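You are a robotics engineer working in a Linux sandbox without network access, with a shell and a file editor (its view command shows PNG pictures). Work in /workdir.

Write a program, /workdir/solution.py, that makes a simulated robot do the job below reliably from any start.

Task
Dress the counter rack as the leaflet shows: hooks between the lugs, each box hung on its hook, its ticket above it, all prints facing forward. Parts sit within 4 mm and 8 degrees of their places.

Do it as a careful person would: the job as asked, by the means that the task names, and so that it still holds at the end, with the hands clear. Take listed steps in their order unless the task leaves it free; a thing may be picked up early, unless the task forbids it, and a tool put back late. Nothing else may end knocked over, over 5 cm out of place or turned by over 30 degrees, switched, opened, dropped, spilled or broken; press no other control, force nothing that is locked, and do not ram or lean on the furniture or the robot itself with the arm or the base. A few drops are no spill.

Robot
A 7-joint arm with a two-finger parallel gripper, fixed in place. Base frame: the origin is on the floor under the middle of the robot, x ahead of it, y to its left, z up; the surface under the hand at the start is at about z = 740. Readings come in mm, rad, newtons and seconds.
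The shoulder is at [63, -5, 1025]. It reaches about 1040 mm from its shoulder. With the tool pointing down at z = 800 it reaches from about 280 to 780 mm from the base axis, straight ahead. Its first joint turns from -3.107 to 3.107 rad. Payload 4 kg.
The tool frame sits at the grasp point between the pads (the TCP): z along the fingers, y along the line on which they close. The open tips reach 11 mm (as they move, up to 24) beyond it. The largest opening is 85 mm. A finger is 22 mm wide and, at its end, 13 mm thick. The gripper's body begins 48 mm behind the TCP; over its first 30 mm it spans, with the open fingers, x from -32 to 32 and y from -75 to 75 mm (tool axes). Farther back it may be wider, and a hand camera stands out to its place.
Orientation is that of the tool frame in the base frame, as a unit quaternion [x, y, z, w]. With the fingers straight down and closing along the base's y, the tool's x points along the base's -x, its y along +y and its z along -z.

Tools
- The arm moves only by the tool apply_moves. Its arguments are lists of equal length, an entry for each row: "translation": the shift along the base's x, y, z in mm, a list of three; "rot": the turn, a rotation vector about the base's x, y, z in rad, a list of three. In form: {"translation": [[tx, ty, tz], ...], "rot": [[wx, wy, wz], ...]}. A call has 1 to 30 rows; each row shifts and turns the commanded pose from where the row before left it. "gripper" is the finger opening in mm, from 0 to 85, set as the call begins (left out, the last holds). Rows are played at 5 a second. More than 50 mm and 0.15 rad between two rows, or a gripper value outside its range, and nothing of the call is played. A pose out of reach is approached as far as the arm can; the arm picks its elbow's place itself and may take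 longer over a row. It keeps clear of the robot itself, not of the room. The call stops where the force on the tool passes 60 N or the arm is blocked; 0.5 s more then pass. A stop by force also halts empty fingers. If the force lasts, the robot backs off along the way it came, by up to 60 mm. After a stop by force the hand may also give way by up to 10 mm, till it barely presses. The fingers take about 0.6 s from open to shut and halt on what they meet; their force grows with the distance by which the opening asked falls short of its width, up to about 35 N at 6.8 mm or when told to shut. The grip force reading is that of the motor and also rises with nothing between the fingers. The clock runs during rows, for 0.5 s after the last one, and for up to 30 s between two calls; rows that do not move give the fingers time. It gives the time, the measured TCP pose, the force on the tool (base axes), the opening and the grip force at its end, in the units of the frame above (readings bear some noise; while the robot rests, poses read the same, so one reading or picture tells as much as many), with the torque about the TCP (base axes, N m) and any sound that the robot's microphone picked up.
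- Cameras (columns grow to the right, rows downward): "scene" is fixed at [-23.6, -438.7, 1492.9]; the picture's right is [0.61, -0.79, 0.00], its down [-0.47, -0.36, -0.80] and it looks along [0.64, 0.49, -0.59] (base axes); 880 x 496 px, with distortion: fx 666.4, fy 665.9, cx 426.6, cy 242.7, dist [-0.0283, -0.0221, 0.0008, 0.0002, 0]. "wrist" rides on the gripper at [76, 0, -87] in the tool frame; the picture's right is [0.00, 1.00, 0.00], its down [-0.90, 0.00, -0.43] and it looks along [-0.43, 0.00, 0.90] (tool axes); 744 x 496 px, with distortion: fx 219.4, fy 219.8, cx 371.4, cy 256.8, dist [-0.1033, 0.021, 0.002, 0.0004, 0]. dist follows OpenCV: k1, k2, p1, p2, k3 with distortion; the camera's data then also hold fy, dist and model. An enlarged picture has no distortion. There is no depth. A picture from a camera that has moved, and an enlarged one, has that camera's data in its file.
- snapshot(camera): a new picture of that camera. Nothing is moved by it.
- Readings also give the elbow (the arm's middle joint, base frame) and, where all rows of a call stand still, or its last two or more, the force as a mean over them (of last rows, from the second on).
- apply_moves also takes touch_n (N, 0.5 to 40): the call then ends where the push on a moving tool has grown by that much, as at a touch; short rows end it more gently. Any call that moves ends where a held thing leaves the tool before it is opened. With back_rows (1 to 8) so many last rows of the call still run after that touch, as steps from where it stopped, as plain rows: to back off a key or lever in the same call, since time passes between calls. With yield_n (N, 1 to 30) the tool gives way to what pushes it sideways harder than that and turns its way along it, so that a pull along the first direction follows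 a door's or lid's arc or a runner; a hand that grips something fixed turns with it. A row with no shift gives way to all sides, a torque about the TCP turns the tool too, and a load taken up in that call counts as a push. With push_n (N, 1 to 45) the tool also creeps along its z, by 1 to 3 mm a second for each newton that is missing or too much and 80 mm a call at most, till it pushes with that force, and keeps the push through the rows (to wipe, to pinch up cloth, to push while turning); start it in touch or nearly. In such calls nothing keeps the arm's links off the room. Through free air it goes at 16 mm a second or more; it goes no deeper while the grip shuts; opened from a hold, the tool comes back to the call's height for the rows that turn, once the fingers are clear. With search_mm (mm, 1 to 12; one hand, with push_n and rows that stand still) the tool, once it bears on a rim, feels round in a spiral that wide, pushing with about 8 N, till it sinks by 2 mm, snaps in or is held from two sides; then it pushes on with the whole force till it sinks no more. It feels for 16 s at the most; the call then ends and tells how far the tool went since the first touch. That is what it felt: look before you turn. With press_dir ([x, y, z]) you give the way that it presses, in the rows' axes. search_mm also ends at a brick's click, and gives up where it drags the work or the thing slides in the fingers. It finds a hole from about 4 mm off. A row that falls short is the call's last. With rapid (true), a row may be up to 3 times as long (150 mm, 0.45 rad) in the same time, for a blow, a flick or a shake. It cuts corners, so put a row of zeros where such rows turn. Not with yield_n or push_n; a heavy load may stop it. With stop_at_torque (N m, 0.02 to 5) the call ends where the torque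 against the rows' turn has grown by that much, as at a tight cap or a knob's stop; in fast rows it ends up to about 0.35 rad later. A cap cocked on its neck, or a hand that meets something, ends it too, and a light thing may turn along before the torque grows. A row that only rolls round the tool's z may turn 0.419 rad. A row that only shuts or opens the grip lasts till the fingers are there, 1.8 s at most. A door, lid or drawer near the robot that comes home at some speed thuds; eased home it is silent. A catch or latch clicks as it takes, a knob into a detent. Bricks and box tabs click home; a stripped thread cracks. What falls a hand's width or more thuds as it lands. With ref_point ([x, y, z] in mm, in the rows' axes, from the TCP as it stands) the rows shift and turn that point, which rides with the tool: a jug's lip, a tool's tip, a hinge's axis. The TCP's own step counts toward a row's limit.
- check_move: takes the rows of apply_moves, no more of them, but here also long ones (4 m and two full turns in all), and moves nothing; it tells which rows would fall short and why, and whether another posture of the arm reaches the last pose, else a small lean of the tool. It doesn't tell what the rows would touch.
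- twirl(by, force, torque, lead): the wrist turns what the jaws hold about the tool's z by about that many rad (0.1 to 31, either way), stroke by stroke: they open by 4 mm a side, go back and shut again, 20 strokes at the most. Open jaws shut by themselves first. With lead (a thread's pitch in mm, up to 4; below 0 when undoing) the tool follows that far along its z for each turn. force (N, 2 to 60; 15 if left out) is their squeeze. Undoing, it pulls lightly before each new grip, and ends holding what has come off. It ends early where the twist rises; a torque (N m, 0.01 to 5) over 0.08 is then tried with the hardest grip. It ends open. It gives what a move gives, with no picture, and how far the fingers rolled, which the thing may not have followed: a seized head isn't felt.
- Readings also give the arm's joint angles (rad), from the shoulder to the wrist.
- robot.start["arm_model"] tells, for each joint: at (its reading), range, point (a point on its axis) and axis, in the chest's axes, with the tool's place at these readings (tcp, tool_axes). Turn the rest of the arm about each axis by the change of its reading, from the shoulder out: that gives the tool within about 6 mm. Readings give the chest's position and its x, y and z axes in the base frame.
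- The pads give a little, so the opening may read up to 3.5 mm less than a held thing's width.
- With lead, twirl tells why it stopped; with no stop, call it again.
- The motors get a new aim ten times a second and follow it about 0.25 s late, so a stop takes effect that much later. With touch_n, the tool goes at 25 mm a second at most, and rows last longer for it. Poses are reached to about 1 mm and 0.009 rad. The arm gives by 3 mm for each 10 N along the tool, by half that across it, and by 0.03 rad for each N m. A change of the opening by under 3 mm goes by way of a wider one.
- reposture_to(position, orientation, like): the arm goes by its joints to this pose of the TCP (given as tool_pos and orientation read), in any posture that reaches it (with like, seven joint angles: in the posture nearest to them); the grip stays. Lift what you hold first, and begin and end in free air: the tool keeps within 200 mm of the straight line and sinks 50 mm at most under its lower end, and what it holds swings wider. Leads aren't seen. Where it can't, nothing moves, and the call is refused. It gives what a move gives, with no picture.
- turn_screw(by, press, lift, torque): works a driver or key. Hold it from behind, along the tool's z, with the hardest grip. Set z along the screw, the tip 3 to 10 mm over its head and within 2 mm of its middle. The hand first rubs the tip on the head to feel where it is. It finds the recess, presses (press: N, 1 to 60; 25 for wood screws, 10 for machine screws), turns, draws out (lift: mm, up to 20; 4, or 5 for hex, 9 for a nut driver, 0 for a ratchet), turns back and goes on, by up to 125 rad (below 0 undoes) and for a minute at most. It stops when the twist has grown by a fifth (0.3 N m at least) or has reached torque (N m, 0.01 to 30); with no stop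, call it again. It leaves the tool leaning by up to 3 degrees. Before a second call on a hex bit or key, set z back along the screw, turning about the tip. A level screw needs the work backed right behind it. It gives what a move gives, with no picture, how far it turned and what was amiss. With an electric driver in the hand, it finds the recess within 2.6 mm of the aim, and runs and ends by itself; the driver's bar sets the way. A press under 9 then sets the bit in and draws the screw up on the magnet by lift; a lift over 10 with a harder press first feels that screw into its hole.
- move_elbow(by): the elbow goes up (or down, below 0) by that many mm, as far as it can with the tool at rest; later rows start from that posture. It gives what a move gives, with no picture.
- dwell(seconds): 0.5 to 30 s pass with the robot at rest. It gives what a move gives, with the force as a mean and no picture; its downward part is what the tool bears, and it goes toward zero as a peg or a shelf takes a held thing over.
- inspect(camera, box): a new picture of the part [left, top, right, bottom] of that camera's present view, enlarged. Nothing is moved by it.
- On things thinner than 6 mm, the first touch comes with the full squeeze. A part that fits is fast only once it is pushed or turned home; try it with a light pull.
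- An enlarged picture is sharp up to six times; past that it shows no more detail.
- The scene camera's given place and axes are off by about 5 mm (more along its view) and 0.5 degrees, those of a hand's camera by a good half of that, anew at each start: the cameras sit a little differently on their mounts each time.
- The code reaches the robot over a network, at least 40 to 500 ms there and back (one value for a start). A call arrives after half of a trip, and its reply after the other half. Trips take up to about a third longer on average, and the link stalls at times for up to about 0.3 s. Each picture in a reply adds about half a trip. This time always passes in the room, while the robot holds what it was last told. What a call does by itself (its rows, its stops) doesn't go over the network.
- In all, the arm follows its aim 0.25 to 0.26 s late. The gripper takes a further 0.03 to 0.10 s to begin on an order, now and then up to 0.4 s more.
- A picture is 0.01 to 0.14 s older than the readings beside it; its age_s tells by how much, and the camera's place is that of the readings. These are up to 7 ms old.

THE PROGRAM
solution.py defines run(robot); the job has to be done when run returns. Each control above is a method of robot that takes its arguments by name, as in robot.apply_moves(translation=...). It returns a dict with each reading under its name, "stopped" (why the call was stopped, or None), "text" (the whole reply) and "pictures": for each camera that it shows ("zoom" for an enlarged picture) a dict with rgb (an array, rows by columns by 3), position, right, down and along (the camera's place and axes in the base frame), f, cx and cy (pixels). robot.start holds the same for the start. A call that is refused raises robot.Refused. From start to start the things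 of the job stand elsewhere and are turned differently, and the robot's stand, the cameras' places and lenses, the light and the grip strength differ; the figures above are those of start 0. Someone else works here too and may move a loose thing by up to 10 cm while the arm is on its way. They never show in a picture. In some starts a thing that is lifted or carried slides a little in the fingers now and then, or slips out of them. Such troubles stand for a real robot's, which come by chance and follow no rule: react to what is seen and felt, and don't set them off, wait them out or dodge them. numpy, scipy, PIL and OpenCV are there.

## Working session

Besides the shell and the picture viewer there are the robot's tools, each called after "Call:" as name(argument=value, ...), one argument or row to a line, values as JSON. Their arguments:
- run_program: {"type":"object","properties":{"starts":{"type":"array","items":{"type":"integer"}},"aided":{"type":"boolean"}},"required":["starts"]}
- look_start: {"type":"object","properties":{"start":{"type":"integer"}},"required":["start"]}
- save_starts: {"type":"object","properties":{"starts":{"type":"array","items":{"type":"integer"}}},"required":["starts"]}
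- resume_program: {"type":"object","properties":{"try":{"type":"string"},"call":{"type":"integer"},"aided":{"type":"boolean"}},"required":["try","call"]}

Start 0 reads:
t: 0.0
tool_pos: [463.9, 317.9, 1017.5]
orientation: [0.0, 1.0, 0.0, 0.0]
contact_force: [0.5, -1.1, -0.6]
wrist_torque: [0.01, 0.01, 0.03]
finger_gap: 85.1
grasp_force: 0.0
joint angles: [0.574, 0.52, -0.155, 1.262, 0.079, 1.365, 2.417]
elbow: [236.9, 109.1, 1391.2]
chest position: [0.1, 0.1, 1024.7]
chest axes: [[1.0, 0.0, 0.0], [0.0, 1.0, 0.0], [0.0, 0.0, 1.0]]
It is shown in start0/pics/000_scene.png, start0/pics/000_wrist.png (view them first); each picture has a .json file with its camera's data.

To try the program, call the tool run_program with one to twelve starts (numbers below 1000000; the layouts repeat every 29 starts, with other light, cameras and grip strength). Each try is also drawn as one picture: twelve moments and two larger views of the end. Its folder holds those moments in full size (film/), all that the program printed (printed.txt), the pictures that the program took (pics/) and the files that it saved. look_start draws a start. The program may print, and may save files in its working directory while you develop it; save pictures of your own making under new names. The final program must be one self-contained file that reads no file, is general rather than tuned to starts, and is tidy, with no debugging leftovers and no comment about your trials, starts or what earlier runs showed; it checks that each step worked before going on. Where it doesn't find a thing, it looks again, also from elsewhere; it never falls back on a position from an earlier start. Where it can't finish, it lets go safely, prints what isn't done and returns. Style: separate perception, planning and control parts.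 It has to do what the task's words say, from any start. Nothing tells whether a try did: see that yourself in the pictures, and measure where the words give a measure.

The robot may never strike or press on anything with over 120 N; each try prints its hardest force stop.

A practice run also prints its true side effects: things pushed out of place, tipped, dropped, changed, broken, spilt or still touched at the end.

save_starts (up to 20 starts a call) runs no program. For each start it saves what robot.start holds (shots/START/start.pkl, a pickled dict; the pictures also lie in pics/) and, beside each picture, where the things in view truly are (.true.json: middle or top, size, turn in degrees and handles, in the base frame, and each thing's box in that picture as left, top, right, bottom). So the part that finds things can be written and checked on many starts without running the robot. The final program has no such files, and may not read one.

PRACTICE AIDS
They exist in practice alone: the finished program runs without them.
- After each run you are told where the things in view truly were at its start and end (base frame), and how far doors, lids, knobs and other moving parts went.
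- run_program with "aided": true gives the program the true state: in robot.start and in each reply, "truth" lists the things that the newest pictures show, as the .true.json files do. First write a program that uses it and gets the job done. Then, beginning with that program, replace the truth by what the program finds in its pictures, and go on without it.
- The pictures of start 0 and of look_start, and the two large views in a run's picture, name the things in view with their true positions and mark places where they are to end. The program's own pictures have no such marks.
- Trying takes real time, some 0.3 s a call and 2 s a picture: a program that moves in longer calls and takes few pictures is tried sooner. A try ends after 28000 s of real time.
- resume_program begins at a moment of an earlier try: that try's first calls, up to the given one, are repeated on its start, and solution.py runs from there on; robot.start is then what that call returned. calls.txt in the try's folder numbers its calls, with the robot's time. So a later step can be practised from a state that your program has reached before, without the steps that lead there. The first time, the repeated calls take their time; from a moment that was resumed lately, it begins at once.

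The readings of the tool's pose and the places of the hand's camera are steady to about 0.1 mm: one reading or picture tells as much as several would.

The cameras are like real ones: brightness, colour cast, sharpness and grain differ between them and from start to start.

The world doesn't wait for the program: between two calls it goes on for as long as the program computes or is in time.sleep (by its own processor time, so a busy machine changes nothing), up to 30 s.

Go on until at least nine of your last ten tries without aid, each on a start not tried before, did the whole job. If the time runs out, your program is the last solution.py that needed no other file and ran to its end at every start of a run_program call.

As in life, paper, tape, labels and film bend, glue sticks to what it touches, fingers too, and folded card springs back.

```bash
cd /workdir; ls -laR . | head -50; cat start0/pics/*.json; nproc; free -g; python3 -c "import cv2, numpy, scipy; print(cv2.__version__, numpy.__version__, scipy.__version__)"
```

```text
.:
total 16
drwxr-xr-x  4 agent agent 4096 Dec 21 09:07 .
drwxr-xr-x 22 root  root  4096 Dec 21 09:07 ..
drwxr-xr-x  2 agent agent 4096 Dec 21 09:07 pics
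drwxr-xr-x  3 agent agent 4096 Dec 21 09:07 start0

./pics:
total 8
drwxr-xr-x 2 agent agent 4096 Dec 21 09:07 .
drwxr-xr-x 4 agent agent 4096 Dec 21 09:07 ..

./start0:
total 12
drwxr-xr-x 3 agent agent 4096 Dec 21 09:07 .
drwxr-xr-x 4 agent agent 4096 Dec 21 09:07 ..
drwxr-xr-x 2 agent agent 4096 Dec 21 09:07 pics

./start0/pics:
total 1016
drwxr-xr-x 2 agent agent   4096 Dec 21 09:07 .
drwxr-xr-x 3 agent agent   4096 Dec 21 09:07 ..
-rw-r--r-- 1 agent agent    276 Jan  1  1970 000_scene.json
-rw-r--r-- 1 agent agent 550296 Jan  1  1970 000_scene.png
-rw-r--r-- 1 agent agent    269 Jan  1  1970 000_wrist.json
-rw-r--r-- 1 agent agent 467326 Jan  1  1970 000_wrist.png
{"position": [-23.6, -438.7, 1492.9], "right": [0.6128, -0.7902, 0.0], "down": [-0.4698, -0.3644, -0.8041], "along": [0.6354, 0.4927, -0.5946], "f": 666.4, "cx": 426.6, "cy": 242.7, "fy": 665.9, "dist": [-0.0283, -0.0221, 0.0008, 0.0002, 0], "model": "radial", "age_s": 0.099}{"position": [387.7, 317.3, 1104.1], "right": [-0.0003, 1.0, 0.001], "down": [0.9021, -0.0001, 0.4314], "along": [0.4314, 0.0009, -0.9021], "f": 219.4, "cx": 371.4, "cy": 256.8, "fy": 219.8, "dist": [-0.1033, 0.021, 0.002, 0.0004, 0], "model": "radial", "age_s": 0.033}2
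               total        used        free      shared  buff/cache   available
Mem:               3           0           3           0           0           3
Swap:              0           0           0
4.12.0 2.3.5 1.16.1
```

View /workdir/start0/pics/000_scene.png

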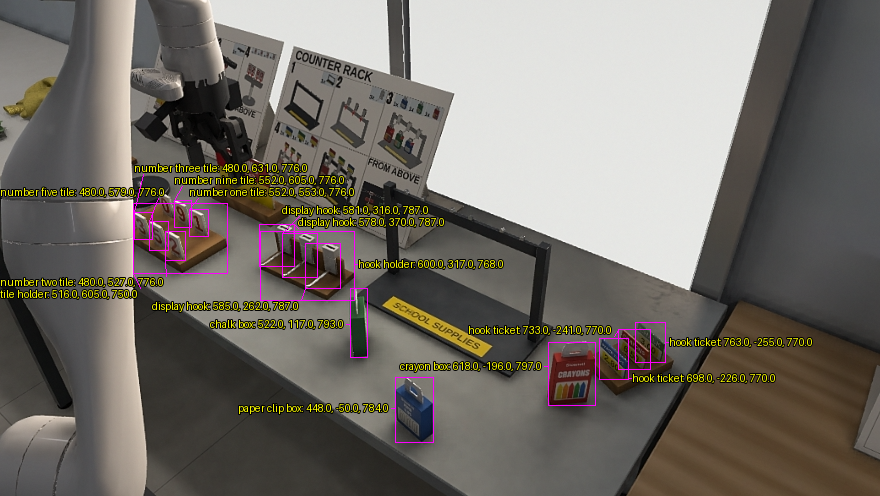

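View /workdir/start0/pics/000_wrist.png

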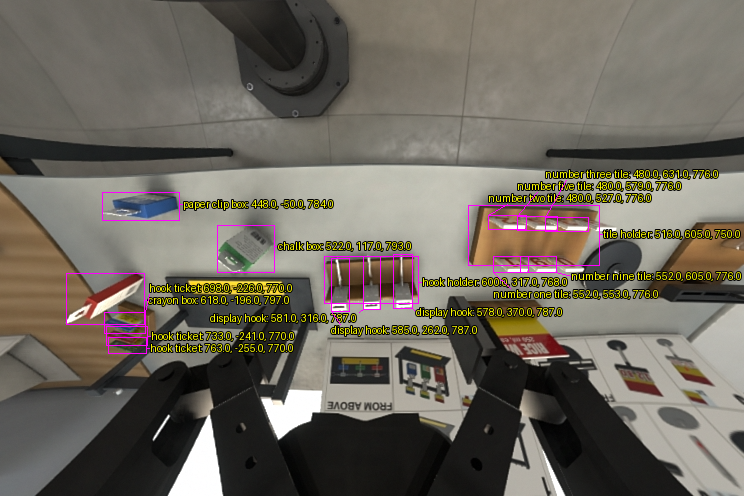

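Call:
save_starts(
  starts=[0,1,2,3,4,5,6,7,8,9,10,11,12,13,14,15,16,17,18,19],
)

```text
shots/0: start.pkl, pics/000_scene.true.json, pics/000_wrist.true.json
shots/1: start.pkl, pics/000_scene.true.json, pics/000_wrist.true.json
shots/2: start.pkl, pics/000_scene.true.json, pics/000_wrist.true.json
shots/3: start.pkl, pics/000_scene.true.json, pics/000_wrist.true.json
shots/4: start.pkl, pics/000_scene.true.json, pics/000_wrist.true.json
shots/5: start.pkl, pics/000_scene.true.json, pics/000_wrist.true.json
shots/6: start.pkl, pics/000_scene.true.json, pics/000_wrist.true.json
shots/7: start.pkl, pics/000_scene.true.json, pics/000_wrist.true.json
shots/8: start.pkl, pics/000_scene.true.json, pics/000_wrist.true.json
shots/9: start.pkl, pics/000_scene.true.json, pics/000_wrist.true.json
shots/10: start.pkl, pics/000_scene.true.json, pics/000_wrist.true.json
shots/11: start.pkl, pics/000_scene.true.json, pics/000_wrist.true.json
shots/12: start.pkl, pics/000_scene.true.json, pics/000_wrist.true.json
shots/13: start.pkl, pics/000_scene.true.json, pics/000_wrist.true.json
shots/14: start.pkl, pics/000_scene.true.json, pics/000_wrist.true.json
shots/15: start.pkl, pics/000_scene.true.json, pics/000_wrist.true.json
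shots/16: start.pkl, pics/000_scene.true.json, pics/000_wrist.true.json
shots/17: start.pkl, pics/000_scene.true.json, pics/000_wrist.true.json
shots/18: start.pkl, pics/000_scene.true.json, pics/000_wrist.true.json
shots/19: start.pkl, pics/000_scene.true.json, pics/000_wrist.true.json
```

Call:
look_start(
  start=1,
)

```text
t: 0.0
tool_pos: [441.1, -96.3, 1110.4]
orientation: [0.0, 1.0, 0.0, 0.0]
contact_force: [0.3, 0.2, -0.5]
wrist_torque: [0.0, -0.02, 0.01]
finger_gap: 85.2
grasp_force: 0.0
joint angles: [0.216, 0.201, 0.595, 1.456, -0.112, 1.52, -2.766]
elbow: [147.6, 11.2, 1434.0]
chest position: [0.0, -0.1, 1024.6]
chest axes: [[1.0, 0.0, 0.0], [0.0, 1.0, 0.0], [0.0, 0.0, 1.0]]
pictures: runs/002_start1/pics/000_scene.png, runs/002_start1/pics/000_wrist.png
```

```bash
cd /workdir; ls -R shots/0; python3 -c "
import json,pickle
for c in ['scene','wrist']:
    d=json.load(open(f'shots/0/pics/000_{c}.true.json'))
    print(type(d))
    for x in (d if isinstance(d,list) else d.items()): print(x)
s=pickle.load(open('shots/0/start.pkl','rb'))
for k,v in s.items():
    if k!='pictures': print(k,v)
for k,v in s['pictures'].items():
    print(k,{a:(b if a!='rgb' else b.shape) for a,b in v.items()})
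"
```

```text
shots/0:
pics
start.pkl

shots/0/pics:
000_scene.json
000_scene.png
000_scene.true.json
000_wrist.json
000_wrist.png
000_wrist.true.json
<class 'dict'>
('time_s', 0.0)
('things', [{'name': 'display hook', 'centre': [578.0, 370.0, 787.0], 'size': [26.0, 78.0, 51.0], 'yaw': -86.0, 'tilt': 1, 'foot_top_z': [761.0, 813.0], 'box': [259, 224, 294, 266]}, {'name': 'crayon box', 'centre': [618.0, -196.0, 797.0], 'size': [54.0, 18.0, 114.0], 'yaw': -47.0, 'tilt': 0, 'foot_top_z': [740.0, 854.0], 'box': [548, 342, 595, 405]}, {'name': 'hook ticket', 'centre': [733.0, -241.0, 770.0], 'size': [54.0, 3.0, 50.0], 'yaw': -114.0, 'tilt': 3, 'foot_top_z': [745.0, 795.0], 'box': [618, 329, 650, 369]}, {'name': 'display hook', 'centre': [581.0, 316.0, 787.0], 'size': [26.0, 78.0, 51.0], 'yaw': -86.0, 'tilt': 1, 'foot_top_z': [761.0, 813.0], 'box': [282, 233, 317, 277]}, {'name': 'chalk box', 'centre': [522.0, 117.0, 793.0], 'size': [50.0, 22.0, 106.0], 'yaw': 42.0, 'tilt': 0, 'foot_top_z': [740.0, 846.0], 'box': [350, 288, 367, 357]}, {'name': 'hook ticket', 'centre': [763.0, -255.0, 770.0], 'size': [54.0, 3.0, 50.0], 'yaw': -114.0, 'tilt': 3, 'foot_top_z': [745.0, 795.0], 'box': [635, 322, 665, 362]}, {'name': 'display hook', 'centre': [585.0, 262.0, 787.0], 'size': [26.0, 78.0, 51.0], 'yaw': -86.0, 'tilt': 1, 'foot_top_z': [761.0, 813.0], 'box': [305, 243, 340, 288]}, {'name': 'paper clip box', 'centre': [448.0, -50.0, 784.0], 'size': [52.0, 22.0, 88.0], 'yaw': -100.0, 'tilt': 0, 'foot_top_z': [740.0, 828.0], 'box': [395, 377, 433, 442]}, {'name': 'hook ticket', 'centre': [698.0, -226.0, 770.0], 'size': [54.0, 3.0, 50.0], 'yaw': -114.0, 'tilt': 3, 'foot_top_z': [745.0, 795.0], 'box': [599, 338, 628, 379]}, {'name': 'hook holder', 'centre': [600.0, 317.0, 768.0], 'size': [160.0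, 75.0, 56.0], 'yaw': -86.0, 'tilt': 0, 'foot_top_z': [740.0, 796.0], 'box': [260, 231, 354, 300]}, {'name': 'number two tile', 'centre': [480.0, 527.0, 776.0], 'size': [34.0, 6.0, 62.0], 'yaw': -90.0, 'tilt': 0, 'foot_top_z': [745.0, 807.0], 'box': [165, 231, 185, 260]}, {'name': 'number one tile', 'centre': [552.0, 553.0, 776.0], 'size': [34.0, 6.0, 62.0], 'yaw': -90.0, 'tilt': 0, 'foot_top_z': [745.0, 807.0], 'box': [189, 209, 208, 236]}, {'name': 'number five tile', 'centre': [480.0, 579.0, 776.0], 'size': [34.0, 6.0, 62.0], 'yaw': -90.0, 'tilt': 0, 'foot_top_z': [745.0, 807.0], 'box': [149, 221, 168, 250]}, {'name': 'number nine tile', 'centre': [552.0, 605.0, 776.0], 'size': [34.0, 6.0, 62.0], 'yaw': -90.0, 'tilt': 0, 'foot_top_z': [745.0, 807.0], 'box': [174, 200, 191, 227]}, {'name': 'number three tile', 'centre': [480.0, 631.0, 776.0], 'size': [34.0, 6.0, 62.0], 'yaw': -90.0, 'tilt': 0, 'foot_top_z': [745.0, 807.0], 'box': [134, 212, 152, 239]}, {'name': 'tile holder', 'centre': [516.0, 605.0, 750.0], 'size': [210.0, 104.0, 20.0], 'yaw': -90.0, 'tilt': 0, 'foot_top_z': [740.0, 760.0], 'box': [133, 203, 227, 273]}])
<class 'dict'>
('time_s', 0.0)
('things', [{'name': 'display hook', 'centre': [578.0, 370.0, 787.0], 'size': [26.0, 78.0, 51.0], 'yaw': -86.0, 'tilt': 1, 'foot_top_z': [761.0, 813.0], 'box': [393, 254, 412, 308]}, {'name': 'crayon box', 'centre': [618.0, -196.0, 797.0], 'size': [54.0, 18.0, 114.0], 'yaw': -47.0, 'tilt': 0, 'foot_top_z': [740.0, 854.0], 'box': [66, 273, 144, 324]}, {'name': 'hook ticket', 'centre': [733.0, -241.0, 770.0], 'size': [54.0, 3.0, 50.0], 'yaw': -114.0, 'tilt': 3, 'foot_top_z': [745.0, 795.0], 'box': [106, 326, 147, 345]}, {'name': 'display hook', 'centre': [581.0, 316.0, 787.0], 'size': [26.0, 78.0, 51.0], 'yaw': -86.0, 'tilt':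 1, 'foot_top_z': [761.0, 813.0], 'box': [363, 256, 380, 309]}, {'name': 'chalk box', 'centre': [522.0, 117.0, 793.0], 'size': [50.0, 22.0, 106.0], 'yaw': 42.0, 'tilt': 0, 'foot_top_z': [740.0, 846.0], 'box': [217, 225, 274, 272]}, {'name': 'hook ticket', 'centre': [763.0, -255.0, 770.0], 'size': [54.0, 3.0, 50.0], 'yaw': -114.0, 'tilt': 3, 'foot_top_z': [745.0, 795.0], 'box': [108, 337, 146, 353]}, {'name': 'display hook', 'centre': [585.0, 262.0, 787.0], 'size': [26.0, 78.0, 51.0], 'yaw': -86.0, 'tilt': 1, 'foot_top_z': [761.0, 813.0], 'box': [331, 258, 349, 311]}, {'name': 'paper clip box', 'centre': [448.0, -50.0, 784.0], 'size': [52.0, 22.0, 88.0], 'yaw': -100.0, 'tilt': 0, 'foot_top_z': [740.0, 828.0], 'box': [102, 192, 179, 220]}, {'name': 'hook ticket', 'centre': [698.0, -226.0, 770.0], 'size': [54.0, 3.0, 50.0], 'yaw': -114.0, 'tilt': 3, 'foot_top_z': [745.0, 795.0], 'box': [104, 312, 145, 333]}, {'name': 'hook holder', 'centre': [600.0, 317.0, 768.0], 'size': [160.0, 75.0, 56.0], 'yaw': -86.0, 'tilt': 0, 'foot_top_z': [740.0, 796.0], 'box': [324, 256, 418, 303]}, {'name': 'number two tile', 'centre': [480.0, 527.0, 776.0], 'size': [34.0, 6.0, 62.0], 'yaw': -90.0, 'tilt': 0, 'foot_top_z': [745.0, 807.0], 'box': [488, 215, 526, 229]}, {'name': 'number one tile', 'centre': [552.0, 553.0, 776.0], 'size': [34.0, 6.0, 62.0], 'yaw': -90.0, 'tilt': 0, 'foot_top_z': [745.0, 807.0], 'box': [493, 256, 528, 272]}, {'name': 'number five tile', 'centre': [480.0, 579.0, 776.0], 'size': [34.0, 6.0, 62.0], 'yaw': -90.0, 'tilt': 0, 'foot_top_z': [745.0, 807.0], 'box': [517, 216, 557, 230]}, {'name': 'number nine tile', 'centre': [552.0, 605.0, 776.0], 'size': [34.0, 6.0, 62.0], 'yaw': -90.0, 'tilt': 0, 'foot_top_z': [745.0, 807.0], 'box': [520, 256, 556, 272]}, {'name': 'number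 three tile', 'centre': [480.0, 631.0, 776.0], 'size': [34.0, 6.0, 62.0], 'yaw': -90.0, 'tilt': 0, 'foot_top_z': [745.0, 807.0], 'box': [545, 217, 588, 231]}, {'name': 'tile holder', 'centre': [516.0, 605.0, 750.0], 'size': [210.0, 104.0, 20.0], 'yaw': -90.0, 'tilt': 0, 'foot_top_z': [740.0, 760.0], 'box': [468, 205, 599, 265]}])
stopped None
text t: 0.0
tool_pos: [463.9, 317.9, 1017.5]
orientation: [0.0, 1.0, 0.0, 0.0]
contact_force: [0.5, -1.1, -0.6]
wrist_torque: [0.01, 0.01, 0.03]
finger_gap: 85.1
grasp_force: 0.0
joint angles: [0.574, 0.52, -0.155, 1.262, 0.079, 1.365, 2.417]
elbow: [236.9, 109.1, 1391.2]
chest position: [0.1, 0.1, 1024.7]
chest axes: [[1.0, 0.0, 0.0], [0.0, 1.0, 0.0], [0.0, 0.0, 1.0]]
t 0.0
tool_pos [463.9, 317.9, 1017.5]
orientation [0.0, 1.0, 0.0, 0.0]
contact_force [0.5, -1.1, -0.6]
wrist_torque [0.01, 0.01, 0.03]
finger_gap 85.1
grasp_force 0.0
joint angles [0.574, 0.52, -0.155, 1.262, 0.079, 1.365, 2.417]
elbow [236.9, 109.1, 1391.2]
chest position [0.1, 0.1, 1024.7]
chest axes [[1.0, 0.0, 0.0], [0.0, 1.0, 0.0], [0.0, 0.0, 1.0]]
arm_model {'at': [0.57439, 0.51993, -0.15464, 1.26117, 0.07837, 1.36572, 2.41676], 'range': [[-3.05433, 3.05433], [-2.19911, 2.19911], [-3.05433, 3.05433], [0.03491, 2.53073], [-3.05433, 3.05433], [-2.04204, 2.04204], [-3.05433, 3.05433]], 'point': [[60.0, 0.0, -128.4], [62.9, -4.5, 0.0], [154.1, 46.9, 182.6], [237.8, 108.5, 365.6], [386.4, 248.7, 323.8], [463.9, 317.6, 302.2], [463.9, 317.7, 134.8]], 'axis': [[0.0, 0.0, 1.0], [-0.5433, 0.8396, 0.0], [-0.4171, -0.2699, -0.8678], [-0.649, 0.7569, 0.0766], [-0.733, -0.6491, 0.2032], [-0.663, 0.7486, 0.0], [-0.0004, -0.0003, 1.0]], 'slides': [False, False, False, False, False, False, False], 'tcp': [463.9, 317.8, -7.3], 'tool_axes': [[-1.0, 0.0, -0.0004], [0.0, 1.0, 0.0003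], [0.0004, 0.0003, -1.0]]}
scene {'position': array([ -23.6, -438.7, 1492.9]), 'right': array([ 0.6128, -0.7902,  0.    ]), 'down': array([-0.4698, -0.3644, -0.8041]), 'along': array([ 0.6354,  0.4927, -0.5946]), 'f': 666.4, 'cx': 426.6, 'cy': 242.7, 'fy': 665.9, 'dist': array([-0.0283, -0.0221,  0.0008,  0.0002,  0.    ]), 'model': 'radial', 'age_s': 0.099, 'rgb': (496, 880, 3)}
wrist {'position': array([ 387.7,  317.3, 1104.1]), 'right': array([-3.e-04,  1.e+00,  1.e-03]), 'down': array([ 9.021e-01, -1.000e-04,  4.314e-01]), 'along': array([ 4.314e-01,  9.000e-04, -9.021e-01]), 'f': 219.4, 'cx': 371.4, 'cy': 256.8, 'fy': 219.8, 'dist': array([-0.1033,  0.021 ,  0.002 ,  0.0004,  0.    ]), 'model': 'radial', 'age_s': 0.033, 'rgb': (496, 744, 3)}
```

View /workdir/runs/002_start1/pics/000_scene.png

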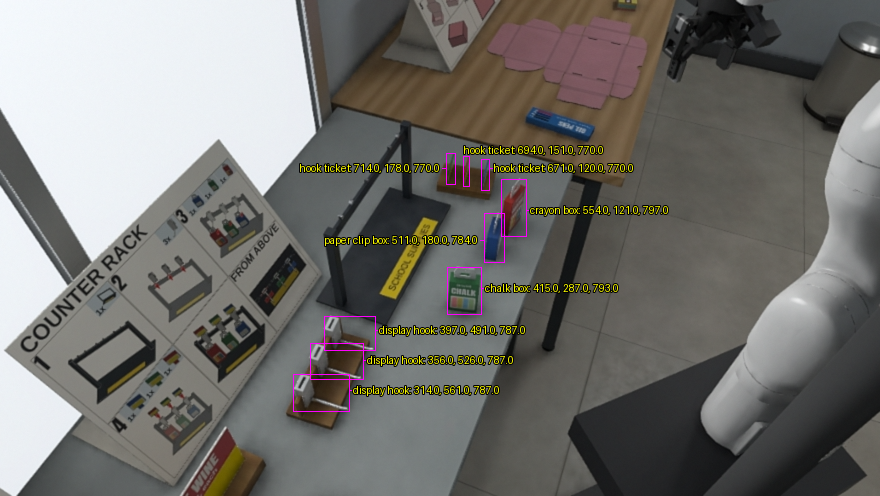

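Call:
save_starts(
  starts=[20,21,22,23,24,25,26,27,28,29,30,31],
)

```text
shots/20: start.pkl, pics/000_scene.true.json, pics/000_wrist.true.json
shots/21: start.pkl, pics/000_scene.true.json, pics/000_wrist.true.json
shots/22: start.pkl, pics/000_scene.true.json, pics/000_wrist.true.json
shots/23: start.pkl, pics/000_scene.true.json, pics/000_wrist.true.json
shots/24: start.pkl, pics/000_scene.true.json, pics/000_wrist.true.json
shots/25: start.pkl, pics/000_scene.true.json, pics/000_wrist.true.json
shots/26: start.pkl, pics/000_scene.true.json, pics/000_wrist.true.json
shots/27: start.pkl, pics/000_scene.true.json, pics/000_wrist.true.json
shots/28: start.pkl, pics/000_scene.true.json, pics/000_wrist.true.json
shots/29: start.pkl, pics/000_scene.true.json, pics/000_wrist.true.json
shots/30: start.pkl, pics/000_scene.true.json, pics/000_wrist.true.json
shots/31: start.pkl, pics/000_scene.true.json, pics/000_wrist.true.json
```

```bash
cd /workdir; mkdir -p tmp; cat > mont.py <<'E'
import sys,cv2,numpy as np
def mont(ims,cols,out,w=None):
    ims=[cv2.imread(i) if isinstance(i,str) else i for i in ims]
    if w: ims=[cv2.resize(i,(w,int(i.shape[0]*w/i.shape[1])),interpolation=cv2.INTER_AREA if w<i.shape[1] else cv2.INTER_CUBIC) for i in ims]
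    H=max(i.shape[0] for i in ims);W=max(i.shape[1] for i in ims)
    R=(len(ims)+cols-1)//cols
    o=np.zeros((R*H,cols*W,3),np.uint8)
    for k,i in enumerate(ims):
        o[k//cols*H:k//cols*H+i.shape[0],k%cols*W:k%cols*W+i.shape[1]]=i
    cv2.imwrite(out,o)
if __name__=='__main__':
    mont(sys.argv[4:],int(sys.argv[2]),sys.argv[1],int(sys.argv[3]) or None)
E
python3 mont.py tmp/a.png 3 660 shots/{2,3,4,5,6,7,8,9,10,11,12,13}/pics/000_scene.png
python3 - <<'E'
import json,pickle,numpy as np
for s in range(32):
    st=pickle.load(open(f'shots/{s}/start.pkl','rb'))
    T={}
    for c in ['scene','wrist']:
        for t in json.load(open(f'shots/{s}/pics/000_{c}.true.json'))['things']:
            T[(t['name'],tuple(t['centre']))]=t
    p=st['pictures']
    print(s,'tool',st['tool_pos'],'cam',p['scene']['position'],p['scene']['f'],p['scene']['rgb'].shape,p['wrist']['f'],p['wrist']['rgb'].shape,'chest',st['chest position'])
    print('    ',[(k[0][:6],*map(int,k[1]),int(t['yaw'])) for k,t in sorted(T.items()) if 'tile' not in k[0]])
E
```

```text
0 tool [463.9, 317.9, 1017.5] cam [ -23.6 -438.7 1492.9] 666.4 (496, 880, 3) 219.4 (496, 744, 3) chest [0.1, 0.1, 1024.7]
     [('chalk ', 522, 117, 793, 42), ('crayon', 618, -196, 797, -47), ('displa', 578, 370, 787, -86), ('displa', 581, 316, 787, -86), ('displa', 585, 262, 787, -86), ('hook h', 600, 317, 768, -86), ('hook t', 698, -226, 770, -114), ('hook t', 733, -241, 770, -114), ('hook t', 763, -255, 770, -114), ('paper ', 448, -50, 784, -100)]
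1 tool [441.1, -96.3, 1110.4] cam [-153.   599.9 1630.7] 624.5 (496, 880, 3) 219.4 (496, 744, 3) chest [0.0, -0.1, 1024.6]
     [('chalk ', 415, 287, 793, -121), ('crayon', 554, 121, 797, -55), ('displa', 314, 561, 787, -40), ('displa', 356, 526, 787, -40), ('displa', 397, 491, 787, -40), ('hook t', 671, 120, 770, -37), ('hook t', 694, 151, 770, -37), ('hook t', 714, 178, 770, -37), ('paper ', 511, 180, 784, -39)]
2 tool [133.4, 440.3, 1066.0] cam [ 382.2 -372.7 1426.9] 666.4 (496, 880, 3) 219.4 (496, 744, 3) chest [0.1, 0.1, 1024.7]
     [('chalk ', 407, 279, 793, -64), ('counte', 441, 434, 835, -45), ('crayon', 337, 268, 797, -23), ('displa', 108, 490, 787, -23), ('displa', 158, 469, 787, -23), ('displa', 207, 448, 787, -23), ('hook h', 165, 487, 768, -23), ('hook t', 516, 203, 770, -41), ('hook t', 541, 232, 770, -41), ('hook t', 563, 257, 770, -41), ('paper ', 360, 344, 784, -53)]
3 tool [193.5, 322.7, 1103.0] cam [-285.   651.  1669.3] 560.5 (496, 880, 3) 219.4 (496, 744, 3) chest [-0.2, -0.1, 1024.8]
     [('chalk ', 274, 255, 793, -51), ('counte', 441, 363, 835, -45), ('crayon', 511, 74, 797, -58), ('displa', 148, 502, 787, -35), ('displa', 193, 471, 787, -35), ('displa', 237, 441, 787, -35), ('hook h', 204, 487, 768, -35), ('hook t', 648, 149, 770, -13), ('hook t', 657, 187, 770, -13), ('hook t', 665, 220, 770, -13), ('paper ', 333, 284, 784, -132)]
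4 tool [322.2, -328.3, 1069.0] cam [-591.    75.3 1569.4] 666.4 (496, 880, 3) 219.4 (496, 744, 3) chest [-0.0, 0.1, 1024.9]
     [('chalk ', 419, -471, 793, -118), ('counte', 295, -619, 835, -180), ('crayon', 101, -448, 797, -171), ('displa', 507, -461, 787, 163), ('displa', 559, -477, 787, 163), ('displa', 610, -492, 787, 163), ('hook h', 553, -495, 768, 163), ('hook t', 21, -655, 770, -171), ('hook t', 27, -693, 770, -171), ('hook t', 32, -726, 770, -171), ('paper ', 210, -461, 784, 158)]
5 tool [431.7, -157.2, 1102.1] cam [ 111.6  911.5 1864.4] 666.4 (496, 880, 3) 219.4 (496, 744, 3) chest [0.1, 0.1, 1024.8]
     [('chalk ', 489, 2, 793, 165), ('counte', 669, -5, 835, -90), ('crayon', 578, -262, 797, 163), ('displa', 547, 314, 787, -61), ('displa', 574, 267, 787, -61), ('displa', 600, 219, 787, -61), ('hook t', 684, -286, 770, -87), ('hook t', 723, -285, 770, -87), ('hook t', 756, -283, 770, -87), ('paper ', 518, -91, 784, -68)]
6 tool [468.2, 245.6, 1110.1] cam [-250.2  592.3 1550.1] 649.0 (496, 880, 3) 219.4 (496, 744, 3) chest [-0.1, 0.2, 1024.8]
     [('chalk ', 374, 266, 793, 56), ('counte', 582, 292, 835, -45), ('crayon', 566, 78, 797, -29), ('displa', 261, 400, 787, -45), ('displa', 299, 362, 787, -45), ('displa', 337, 324, 787, -45), ('hook h', 312, 376, 768, -45), ('hook t', 708, 53, 770, -35), ('hook t', 730, 85, 770, -35), ('hook t', 750, 112, 770, -35), ('paper ', 464, 222, 784, 176)]
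7 tool [253.4, 278.0, 1108.4] cam [ 106.  -186.7 1704.7] 643.1 (496, 880, 3) 219.4 (496, 744, 3) chest [0.0, -0.2, 1024.9]
     [('chalk ', 444, 215, 793, -77), ('crayon', 504, 41, 797, 135), ('displa', 436, 425, 787, -124), ('displa', 466, 470, 787, -124), ('displa', 496, 515, 787, -124), ('hook t', 591, -58, 770, -119), ('hook t', 625, -77, 770, -119), ('hook t', 654, -93, 770, -119), ('paper ', 407, 104, 784, -93)]
8 tool [468.6, -53.1, 1120.6] cam [-214.2 -380.8 1597.7] 663.9 (496, 880, 3) 219.4 (496, 744, 3) chest [-0.1, -0.1, 1024.8]
     [('chalk ', 391, -332, 793, 175), ('crayon', 223, -468, 797, -80), ('displa', 548, -261, 787, -111), ('displa', 567, -211, 787, -111), ('displa', 586, -160, 787, -111), ('hook h', 585, -218, 768, -111), ('hook t', 335, -644, 770, -153), ('hook t', 352, -678, 770, -153), ('hook t', 368, -708, 770, -153), ('paper ', 324, -413, 784, -147)]
9 tool [279.2, 252.1, 1121.7] cam [-634.3  620.  1855.9] 666.4 (496, 880, 3) 219.4 (496, 744, 3) chest [-0.1, 0.2, 1024.7]
     [('chalk ', 334, 421, 793, -122), ('crayon', 494, 287, 797, -52), ('displa', 171, 535, 787, -46), ('displa', 208, 496, 787, -46), ('displa', 246, 457, 787, -46), ('hook t', 656, 362, 770, -71), ('hook t', 692, 375, 770, -71), ('hook t', 724, 386, 770, -71), ('paper ', 377, 378, 784, 89)]
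10 tool [290.9, 414.2, 1013.6] cam [-436.5  336.5 1426.4] 666.4 (496, 880, 3) 219.4 (496, 744, 3) chest [0.0, 0.1, 1025.0]
     [('chalk ', 505, 200, 793, -26), ('crayon', 526, 97, 797, -24), ('displa', 281, 282, 787, -49), ('displa', 316, 241, 787, -49), ('displa', 352, 200, 787, -49), ('hook h', 331, 254, 768, -49), ('hook t', 708, 7, 770, -19), ('hook t', 720, 43, 770, -19), ('hook t', 731, 75, 770, -19), ('leafle', 464, 670, 873, -44), ('paper ', 413, 133, 784, -33), ('rice w', 221, 680, 805, -45)]
11 tool [452.1, -301.5, 1042.1] cam [ 150.8  546.9 1713.3] 666.4 (496, 880, 3) 219.4 (496, 744, 3) chest [0.1, -0.2, 1024.8]
     [('chalk ', 499, 96, 793, -42), ('crayon', 550, -146, 797, -35), ('displa', 538, 240, 787, -109), ('displa', 556, 291, 787, -109), ('displa', 574, 342, 787, -109), ('hook t', 626, -242, 770, -73), ('hook t', 663, -231, 770, -73), ('hook t', 695, -221, 770, -73), ('paper ', 496, -17, 784, -113), ('pen ca', 465, -495, 748, -6), ('ticket', 662, -231, 749, -73)]
12 tool [337.4, -312.2, 1077.4] cam [ 998.7  393.6 1411.7] 618.5 (496, 880, 3) 219.4 (496, 744, 3) chest [-0.2, -0.1, 1024.9]
     [('chalk ', 511, -244, 793, -148), ('counte', 540, -476, 835, -135), ('crayon', 330, -417, 797, 13), ('displa', 640, -285, 787, -121), ('displa', 668, -239, 787, -121), ('displa', 696, -192, 787, -121), ('hook t', 330, -588, 770, -164), ('hook t', 340, -624, 770, -164), ('hook t', 350, -657, 770, -164), ('paper ', 434, -404, 784, -164)]
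13 tool [420.4, 186.3, 1043.9] cam [ 376.2 -372.5 1494.8] 666.4 (496, 880, 3) 219.4 (496, 744, 3) chest [0.1, 0.1, 1024.8]
     [('chalk ', 244, 353, 793, -23), ('counte', 406, 469, 835, -45), ('crayon', 395, 251, 797, -16), ('displa', 88, 584, 787, -38), ('displa', 130, 550, 787, -38), ('displa', 172, 517, 787, -38), ('hook t', 553, 242, 770, -67), ('hook t', 589, 257, 770, -67), ('hook t', 619, 270, 770, -67), ('paper ', 315, 311, 784, -10), ('pen ca', 608, -21, 748, 39), ('ticket', 587, 257, 749, -67)]
14 tool [432.4, -155.6, 1102.4] cam [ 238.6  811.5 1654.1] 643.7 (496, 880, 3) 219.4 (496, 744, 3) chest [0.2, -0.0, 1024.6]
     [('chalk ', 512, 143, 793, -96), ('crayon', 479, -82, 797, -87), ('displa', 553, 320, 787, -108), ('displa', 570, 371, 787, -108), ('displa', 587, 422, 787, -108), ('hook t', 638, -142, 770, -84), ('hook t', 676, -137, 770, -84), ('hook t', 710, -134, 770, -84), ('paper ', 582, -110, 784, -69), ('pen ca', 465, -395, 748, -6), ('ticket', 675, -137, 749, -84)]
15 tool [437.8, 140.8, 1111.9] cam [-344.3  579.  1701.8] 621.7 (496, 880, 3) 219.4 (496, 744, 3) chest [-0.0, 0.1, 1024.7]
     [('chalk ', 256, 410, 793, 67), ('counte', 441, 434, 835, -45), ('crayon', 478, 211, 797, -118), ('displa', 107, 540, 787, -21), ('displa', 157, 521, 787, -21), ('displa', 208, 502, 787, -21), ('hook t', 624, 227, 770, -31), ('hook t', 644, 260, 770, -31), ('hook t', 661, 289, 770, -31), ('paper ', 338, 368, 784, 52), ('ticket', 644, 259, 749, -31)]
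16 tool [289.6, 377.2, 1082.3] cam [ 179.6 -223.  1726.9] 642.3 (496, 880, 3) 219.4 (496, 744, 3) chest [0.0, -0.1, 1024.7]
     [('chalk ', 467, 248, 793, -142), ('crayon', 436, -4, 797, -75), ('displa', 452, 328, 787, -105), ('displa', 466, 380, 787, -105), ('displa', 480, 433, 787, -105), ('hook h', 484, 375, 768, -105), ('hook t', 706, -103, 770, -120), ('hook t', 739, -122, 770, -120), ('hook t', 768, -139, 770, -120), ('paper ', 483, 80, 784, -84)]
17 tool [258.2, 380.4, 1093.1] cam [  10.3 -389.  1421.7] 666.4 (496, 880, 3) 219.4 (496, 744, 3) chest [-0.0, -0.0, 1024.7]
     [('chalk ', 545, 288, 793, -98), ('crayon', 528, 14, 797, -94), ('displa', 539, 478, 787, -69), ('displa', 559, 428, 787, -69), ('displa', 579, 377, 787, -69), ('hook t', 642, -106, 770, -101), ('hook t', 680, -114, 770, -101), ('hook t', 713, -120, 770, -101), ('paper ', 538, 157, 784, -58)]
18 tool [430.9, 160.4, 1081.6] cam [-374.9  596.3 1455.1] 666.4 (496, 880, 3) 219.4 (496, 744, 3) chest [0.2, 0.1, 1024.7]
     [('chalk ', 406, 172, 793, -71), ('counte', 582, 292, 835, -45), ('crayon', 558, 33, 797, -65), ('displa', 283, 431, 787, -84), ('displa', 288, 377, 787, -84), ('displa', 294, 324, 787, -84), ('hook h', 307, 379, 768, -84), ('hook t', 725, 17, 770, -27), ('hook t', 742, 51, 770, -27), ('hook t', 758, 81, 770, -27), ('paper ', 493, 168, 784, -43)]
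19 tool [481.7, 251.4, 1025.5] cam [-424.7  333.5 1500.9] 666.4 (496, 880, 3) 219.4 (496, 744, 3) chest [-0.0, 0.1, 1024.8]
     [('chalk ', 442, 261, 793, 58), ('counte', 512, 363, 835, -45), ('crayon', 510, 179, 797, -10), ('displa', 179, 451, 787, -48), ('displa', 215, 411, 787, -48), ('displa', 251, 371, 787, -48), ('hook h', 230, 424, 768, -48), ('hook t', 593, 79, 770, -39), ('hook t', 617, 109, 770, -39), ('hook t', 638, 135, 770, -39), ('paper ', 386, 194, 784, -66), ('ticket', 616, 108, 749, -39)]
20 tool [118.0, 444.2, 1073.7] cam [ 514.1 -263.9 1668.3] 575.3 (496, 880, 3) 219.4 (496, 744, 3) chest [0.1, 0.1, 1024.8]
     [('chalk ', 389, 252, 793, -65), ('crayon', 456, 117, 797, -23), ('displa', 170, 482, 787, -38), ('displa', 212, 448, 787, -38), ('displa', 255, 415, 787, -38), ('hook h', 224, 463, 768, -38), ('hook t', 610, 115, 770, -60), ('hook t', 643, 134, 770, -60), ('hook t', 672, 151, 770, -60), ('paper ', 480, 203, 784, -94)]
21 tool [446.8, -108.6, 1081.6] cam [ 517.8  968.1 1421.1] 631.6 (496, 880, 3) 219.4 (496, 744, 3) chest [0.0, -0.1, 1024.7]
     [('chalk ', 640, 113, 793, 179), ('crayon', 641, -4, 797, -71), ('displa', 608, 241, 787, -117), ('displa', 632, 289, 787, -117), ('displa', 656, 338, 787, -117), ('hook t', 711, -114, 770, -112), ('hook t', 747, -129, 770, -112), ('hook t', 778, -141, 770, -112), ('paper ', 702, 3, 784, -61), ('ticket', 746, -128, 749, -112)]
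22 tool [439.5, -70.7, 1069.9] cam [  63.4  983.  1440.4] 666.4 (496, 880, 3) 219.4 (496, 744, 3) chest [-0.1, 0.1, 1024.9]
     [('chalk ', 460, 122, 793, 177), ('counte', 669, 145, 835, -90), ('crayon', 545, 59, 797, -75), ('displa', 567, 469, 787, -65), ('displa', 590, 420, 787, -65), ('displa', 612, 372, 787, -65), ('hook t', 687, -120, 770, -102), ('hook t', 724, -127, 770, -102), ('hook t', 757, -134, 770, -102), ('paper ', 545, -6, 784, -16), ('pen ca', 465, -345, 748, -6), ('ticket', 723, -127, 749, -102)]
23 tool [542.4, 32.9, 1013.4] cam [ 382.1  927.  1454.9] 630.8 (496, 880, 3) 219.4 (496, 744, 3) chest [-0.1, -0.1, 1024.9]
     [('chalk ', 497, 90, 793, -10), ('counte', 668, 95, 835, -90), ('crayon', 468, -100, 797, -60), ('displa', 497, 342, 787, -80), ('displa', 506, 288, 787, -80), ('displa', 515, 235, 787, -80), ('hook h', 525, 292, 768, -80), ('hook t', 588, -165, 770, -99), ('hook t', 626, -171, 770, -99), ('hook t', 659, -176, 770, -99), ('paper ', 472, 23, 784, -121), ('ticket', 624, -170, 749, -99)]
24 tool [332.0, 176.9, 1122.6] cam [ 285.8 -343.  1621.3] 581.8 (496, 880, 3) 219.4 (496, 744, 3) chest [-0.2, -0.1, 1024.9]
     [('chalk ', 537, 112, 793, 115), ('crayon', 462, -50, 797, -97), ('displa', 479, 427, 787, -83), ('displa', 485, 373, 787, -83), ('displa', 492, 320, 787, -83), ('hook t', 551, -87, 770, -77), ('hook t', 588, -78, 770, -77), ('hook t', 621, -70, 770, -77), ('paper ', 474, 58, 784, -81)]
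25 tool [432.1, 189.2, 1065.5] cam [  -3.8 -979.4 1614.3] 666.4 (496, 880, 3) 219.4 (496, 744, 3) chest [0.1, -0.1, 1024.8]
     [('chalk ', 515, -113, 793, 158), ('crayon', 490, -298, 797, 74), ('displa', 461, 100, 787, -87), ('displa', 463, 46, 787, -87), ('displa', 466, -8, 787, -87), ('hook h', 483, 47, 768, -87), ('hook t', 584, -335, 770, -100), ('hook t', 622, -342, 770, -100), ('hook t', 655, -348, 770, -100), ('paper ', 540, -203, 784, -120)]
26 tool [456.6, 184.6, 1024.9] cam [-344.8  327.2 1598. ] 666.4 (496, 880, 3) 219.4 (496, 744, 3) chest [-0.1, 0.1, 1024.7]
     [('chalk ', 369, 178, 793, 105), ('counte', 512, 292, 835, -45), ('crayon', 475, 55, 797, -39), ('displa', 191, 464, 787, -49), ('displa', 227, 423, 787, -49), ('displa', 262, 382, 787, -49), ('hook h', 241, 436, 768, -49), ('hook t', 630, 75, 770, -70), ('hook t', 665, 89, 770, -70), ('hook t', 697, 100, 770, -70), ('paper ', 526, 107, 784, -46), ('ticket', 664, 88, 749, -70)]
27 tool [460.0, -9.4, 1050.9] cam [-174.4 -552.6 1429.5] 645.7 (496, 880, 3) 219.4 (496, 744, 3) chest [-0.0, -0.1, 1024.7]
     [('chalk ', 539, -288, 793, 151), ('crayon', 327, -520, 797, -80), ('displa', 684, -222, 787, -122), ('displa', 712, -176, 787, -122), ('displa', 740, -130, 787, -122), ('hook h', 728, -186, 768, -122), ('hook t', 393, -554, 770, -143), ('hook t', 416, -584, 770, -143), ('hook t', 437, -611, 770, -143), ('paper ', 429, -315, 784, -128)]
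28 tool [454.9, -67.6, 1100.6] cam [-210.8  466.4 1633.4] 666.4 (496, 880, 3) 219.4 (496, 744, 3) chest [0.0, -0.1, 1024.7]
     [('chalk ', 436, 132, 793, -123), ('crayon', 541, 92, 797, -40), ('displa', 341, 310, 787, -61), ('displa', 367, 263, 787, -61), ('displa', 392, 215, 787, -61), ('hook t', 698, 57, 770, -60), ('hook t', 731, 77, 770, -60), ('hook t', 760, 94, 770, -60), ('paper ', 484, 177, 784, -38)]
29 tool [441.1, 45.7, 1089.2] cam [-189.2 1017.8 1634. ] 666.4 (496, 880, 3) 219.4 (496, 744, 3) chest [0.0, -0.1, 1025.0]
     [('chalk ', 522, 117, 793, 42), ('counte', 669, 45, 835, -90), ('crayon', 618, -196, 797, -47), ('displa', 578, 370, 787, -86), ('displa', 581, 316, 787, -86), ('displa', 585, 262, 787, -86), ('hook t', 698, -226, 770, -114), ('hook t', 733, -241, 770, -114), ('hook t', 763, -255, 770, -114), ('paper ', 448, -50, 784, -100)]
30 tool [446.1, 310.1, 1057.3] cam [-275.4  611.  1502.5] 666.4 (496, 880, 3) 219.4 (496, 744, 3) chest [-0.1, 0.0, 1024.7]
     [('chalk ', 415, 287, 793, -121), ('counte', 582, 363, 835, -45), ('crayon', 554, 121, 797, -55), ('displa', 314, 561, 787, -40), ('displa', 356, 526, 787, -40), ('displa', 397, 491, 787, -40), ('hook h', 368, 541, 768, -40), ('hook t', 671, 120, 770, -37), ('hook t', 694, 151, 770, -37), ('hook t', 714, 178, 770, -37), ('paper ', 511, 180, 784, -39), ('ticket', 693, 150, 749, -37)]
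31 tool [138.7, 438.5, 1050.7] cam [ 317.4 -295.5 1546.7] 666.4 (496, 880, 3) 219.4 (496, 744, 3) chest [-0.1, 0.0, 1024.9]
     [('chalk ', 407, 279, 793, -64), ('counte', 441, 434, 835, -45), ('crayon', 337, 268, 797, -23), ('displa', 108, 490, 787, -23), ('displa', 158, 469, 787, -23), ('displa', 207, 448, 787, -23), ('hook h', 165, 487, 768, -23), ('hook t', 516, 203, 770, -41), ('hook t', 541, 232, 770, -41), ('hook t', 563, 257, 770, -41), ('paper ', 360, 344, 784, -53)]
```

View /workdir/tmp/a.png

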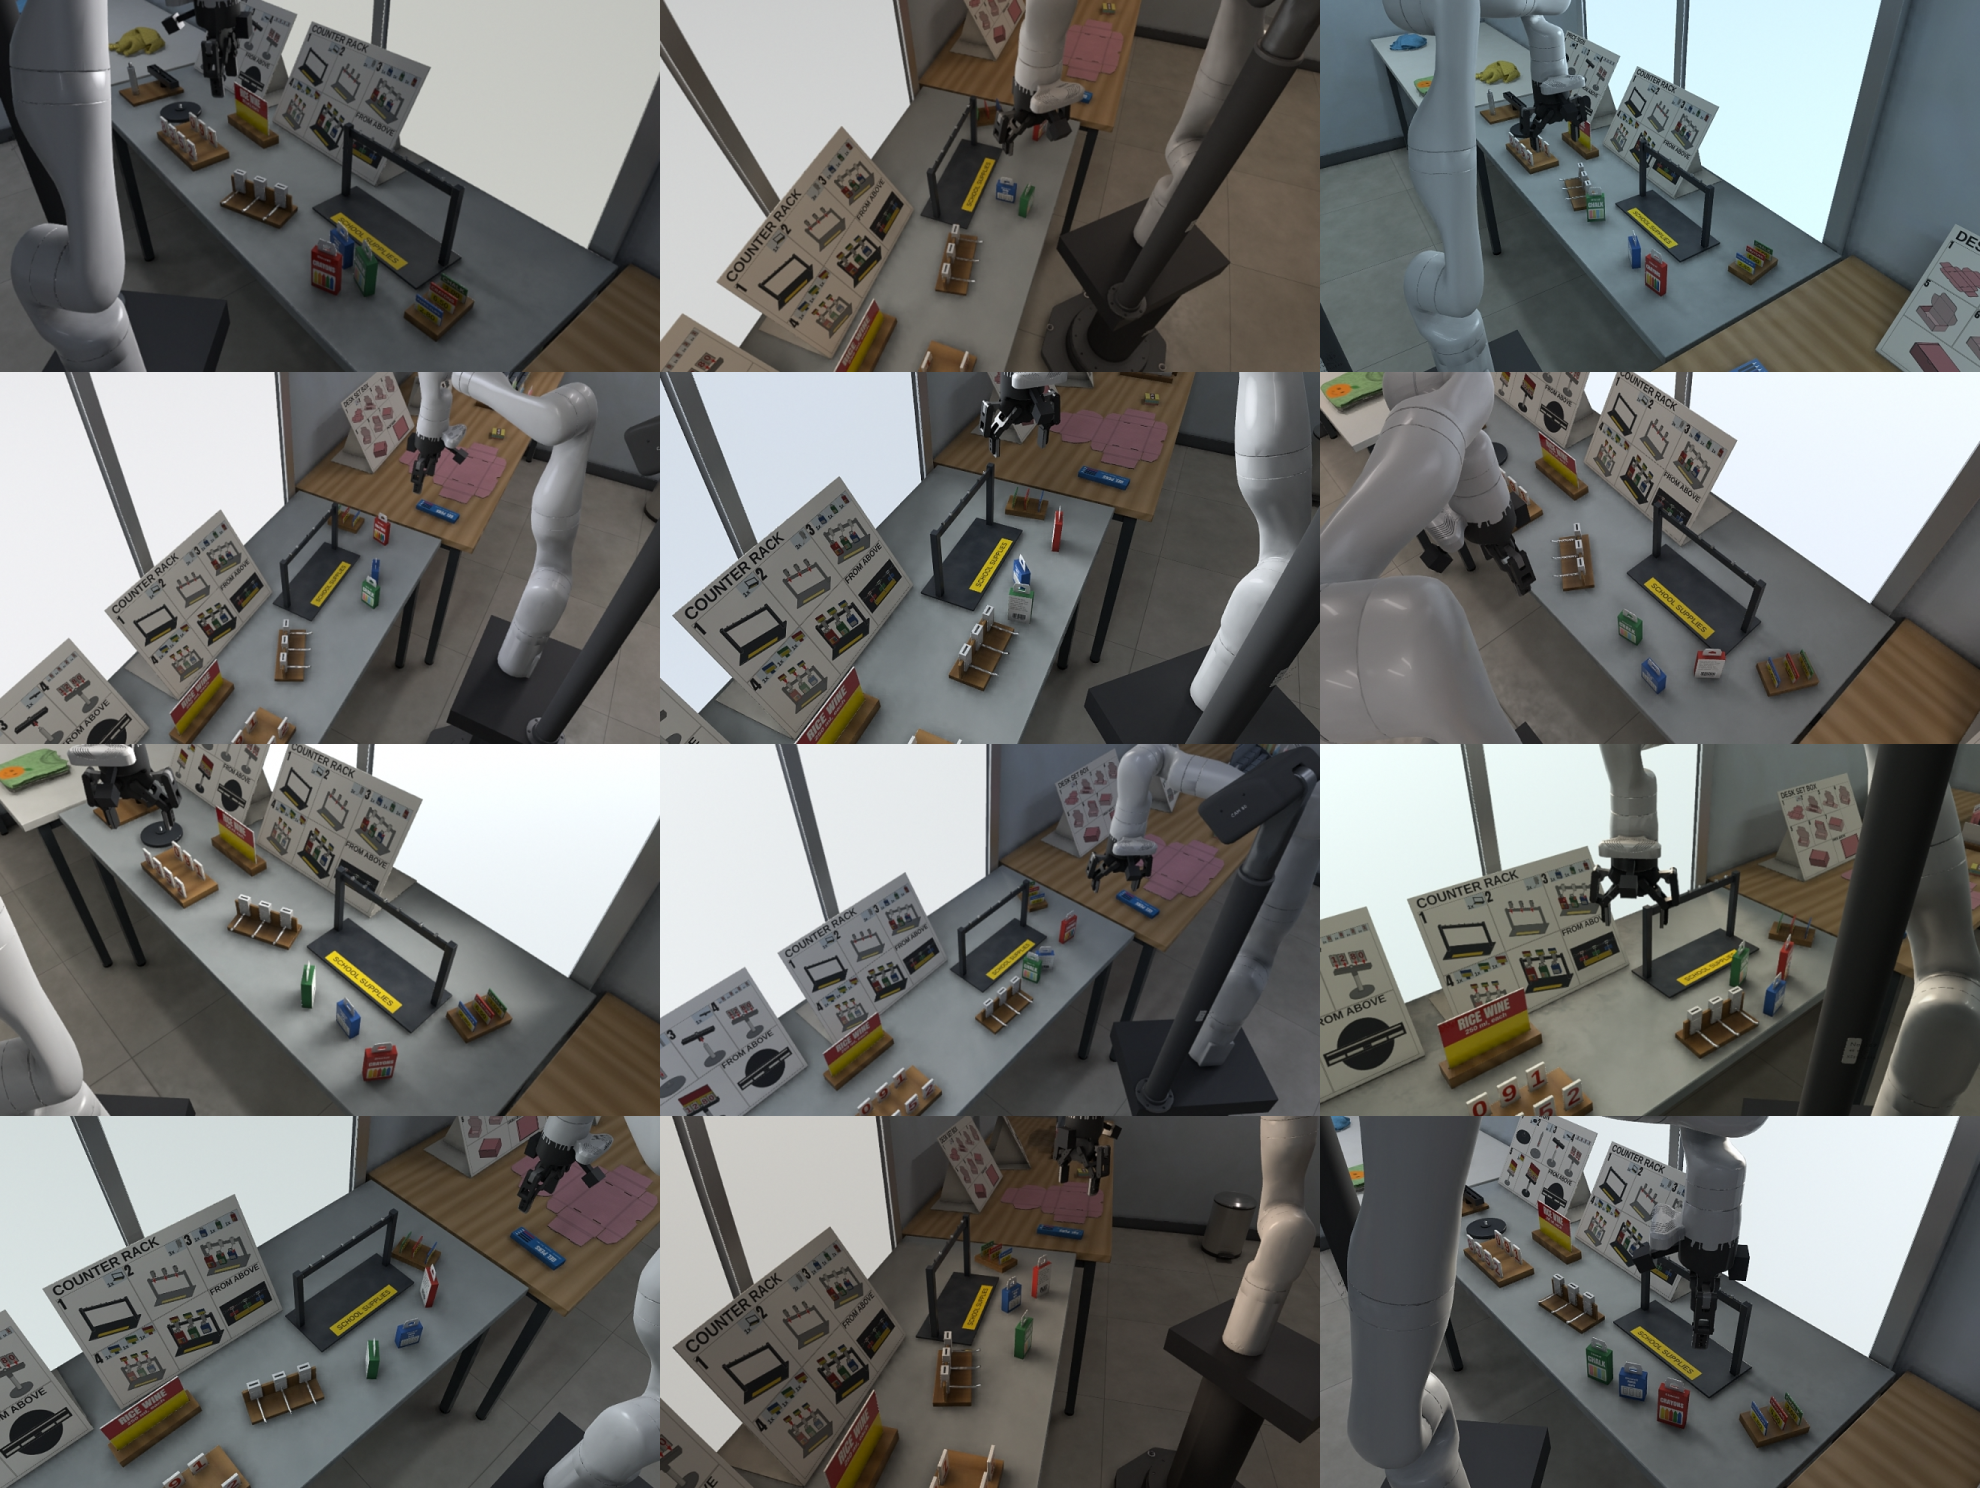

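```bash
cd /workdir; cat > solution.py <<'E'
import numpy as np
def run(robot):
    r=robot.inspect(camera='scene',box=[40,130,330,490]); print(r['text']); print({k:v for k,v in r['pictures']['zoom'].items() if k!='rgb'}, r['pictures']['zoom']['rgb'].shape)
    for b in ([170,140,300,260],[100,220,230,340],[160,290,290,410],[90,350,220,480],[210,230,330,340],[280,300,400,430],[320,110,460,320],[430,140,540,320]):
        r=robot.inspect(camera='scene',box=b); print({k:v for k,v in r['pictures']['zoom'].items() if k!='rgb'}, r['pictures']['zoom']['rgb'].shape, r.get('t'))
    print([a for a in dir(robot) if not a.startswith('_')])
E
```

```text
(no output)
```

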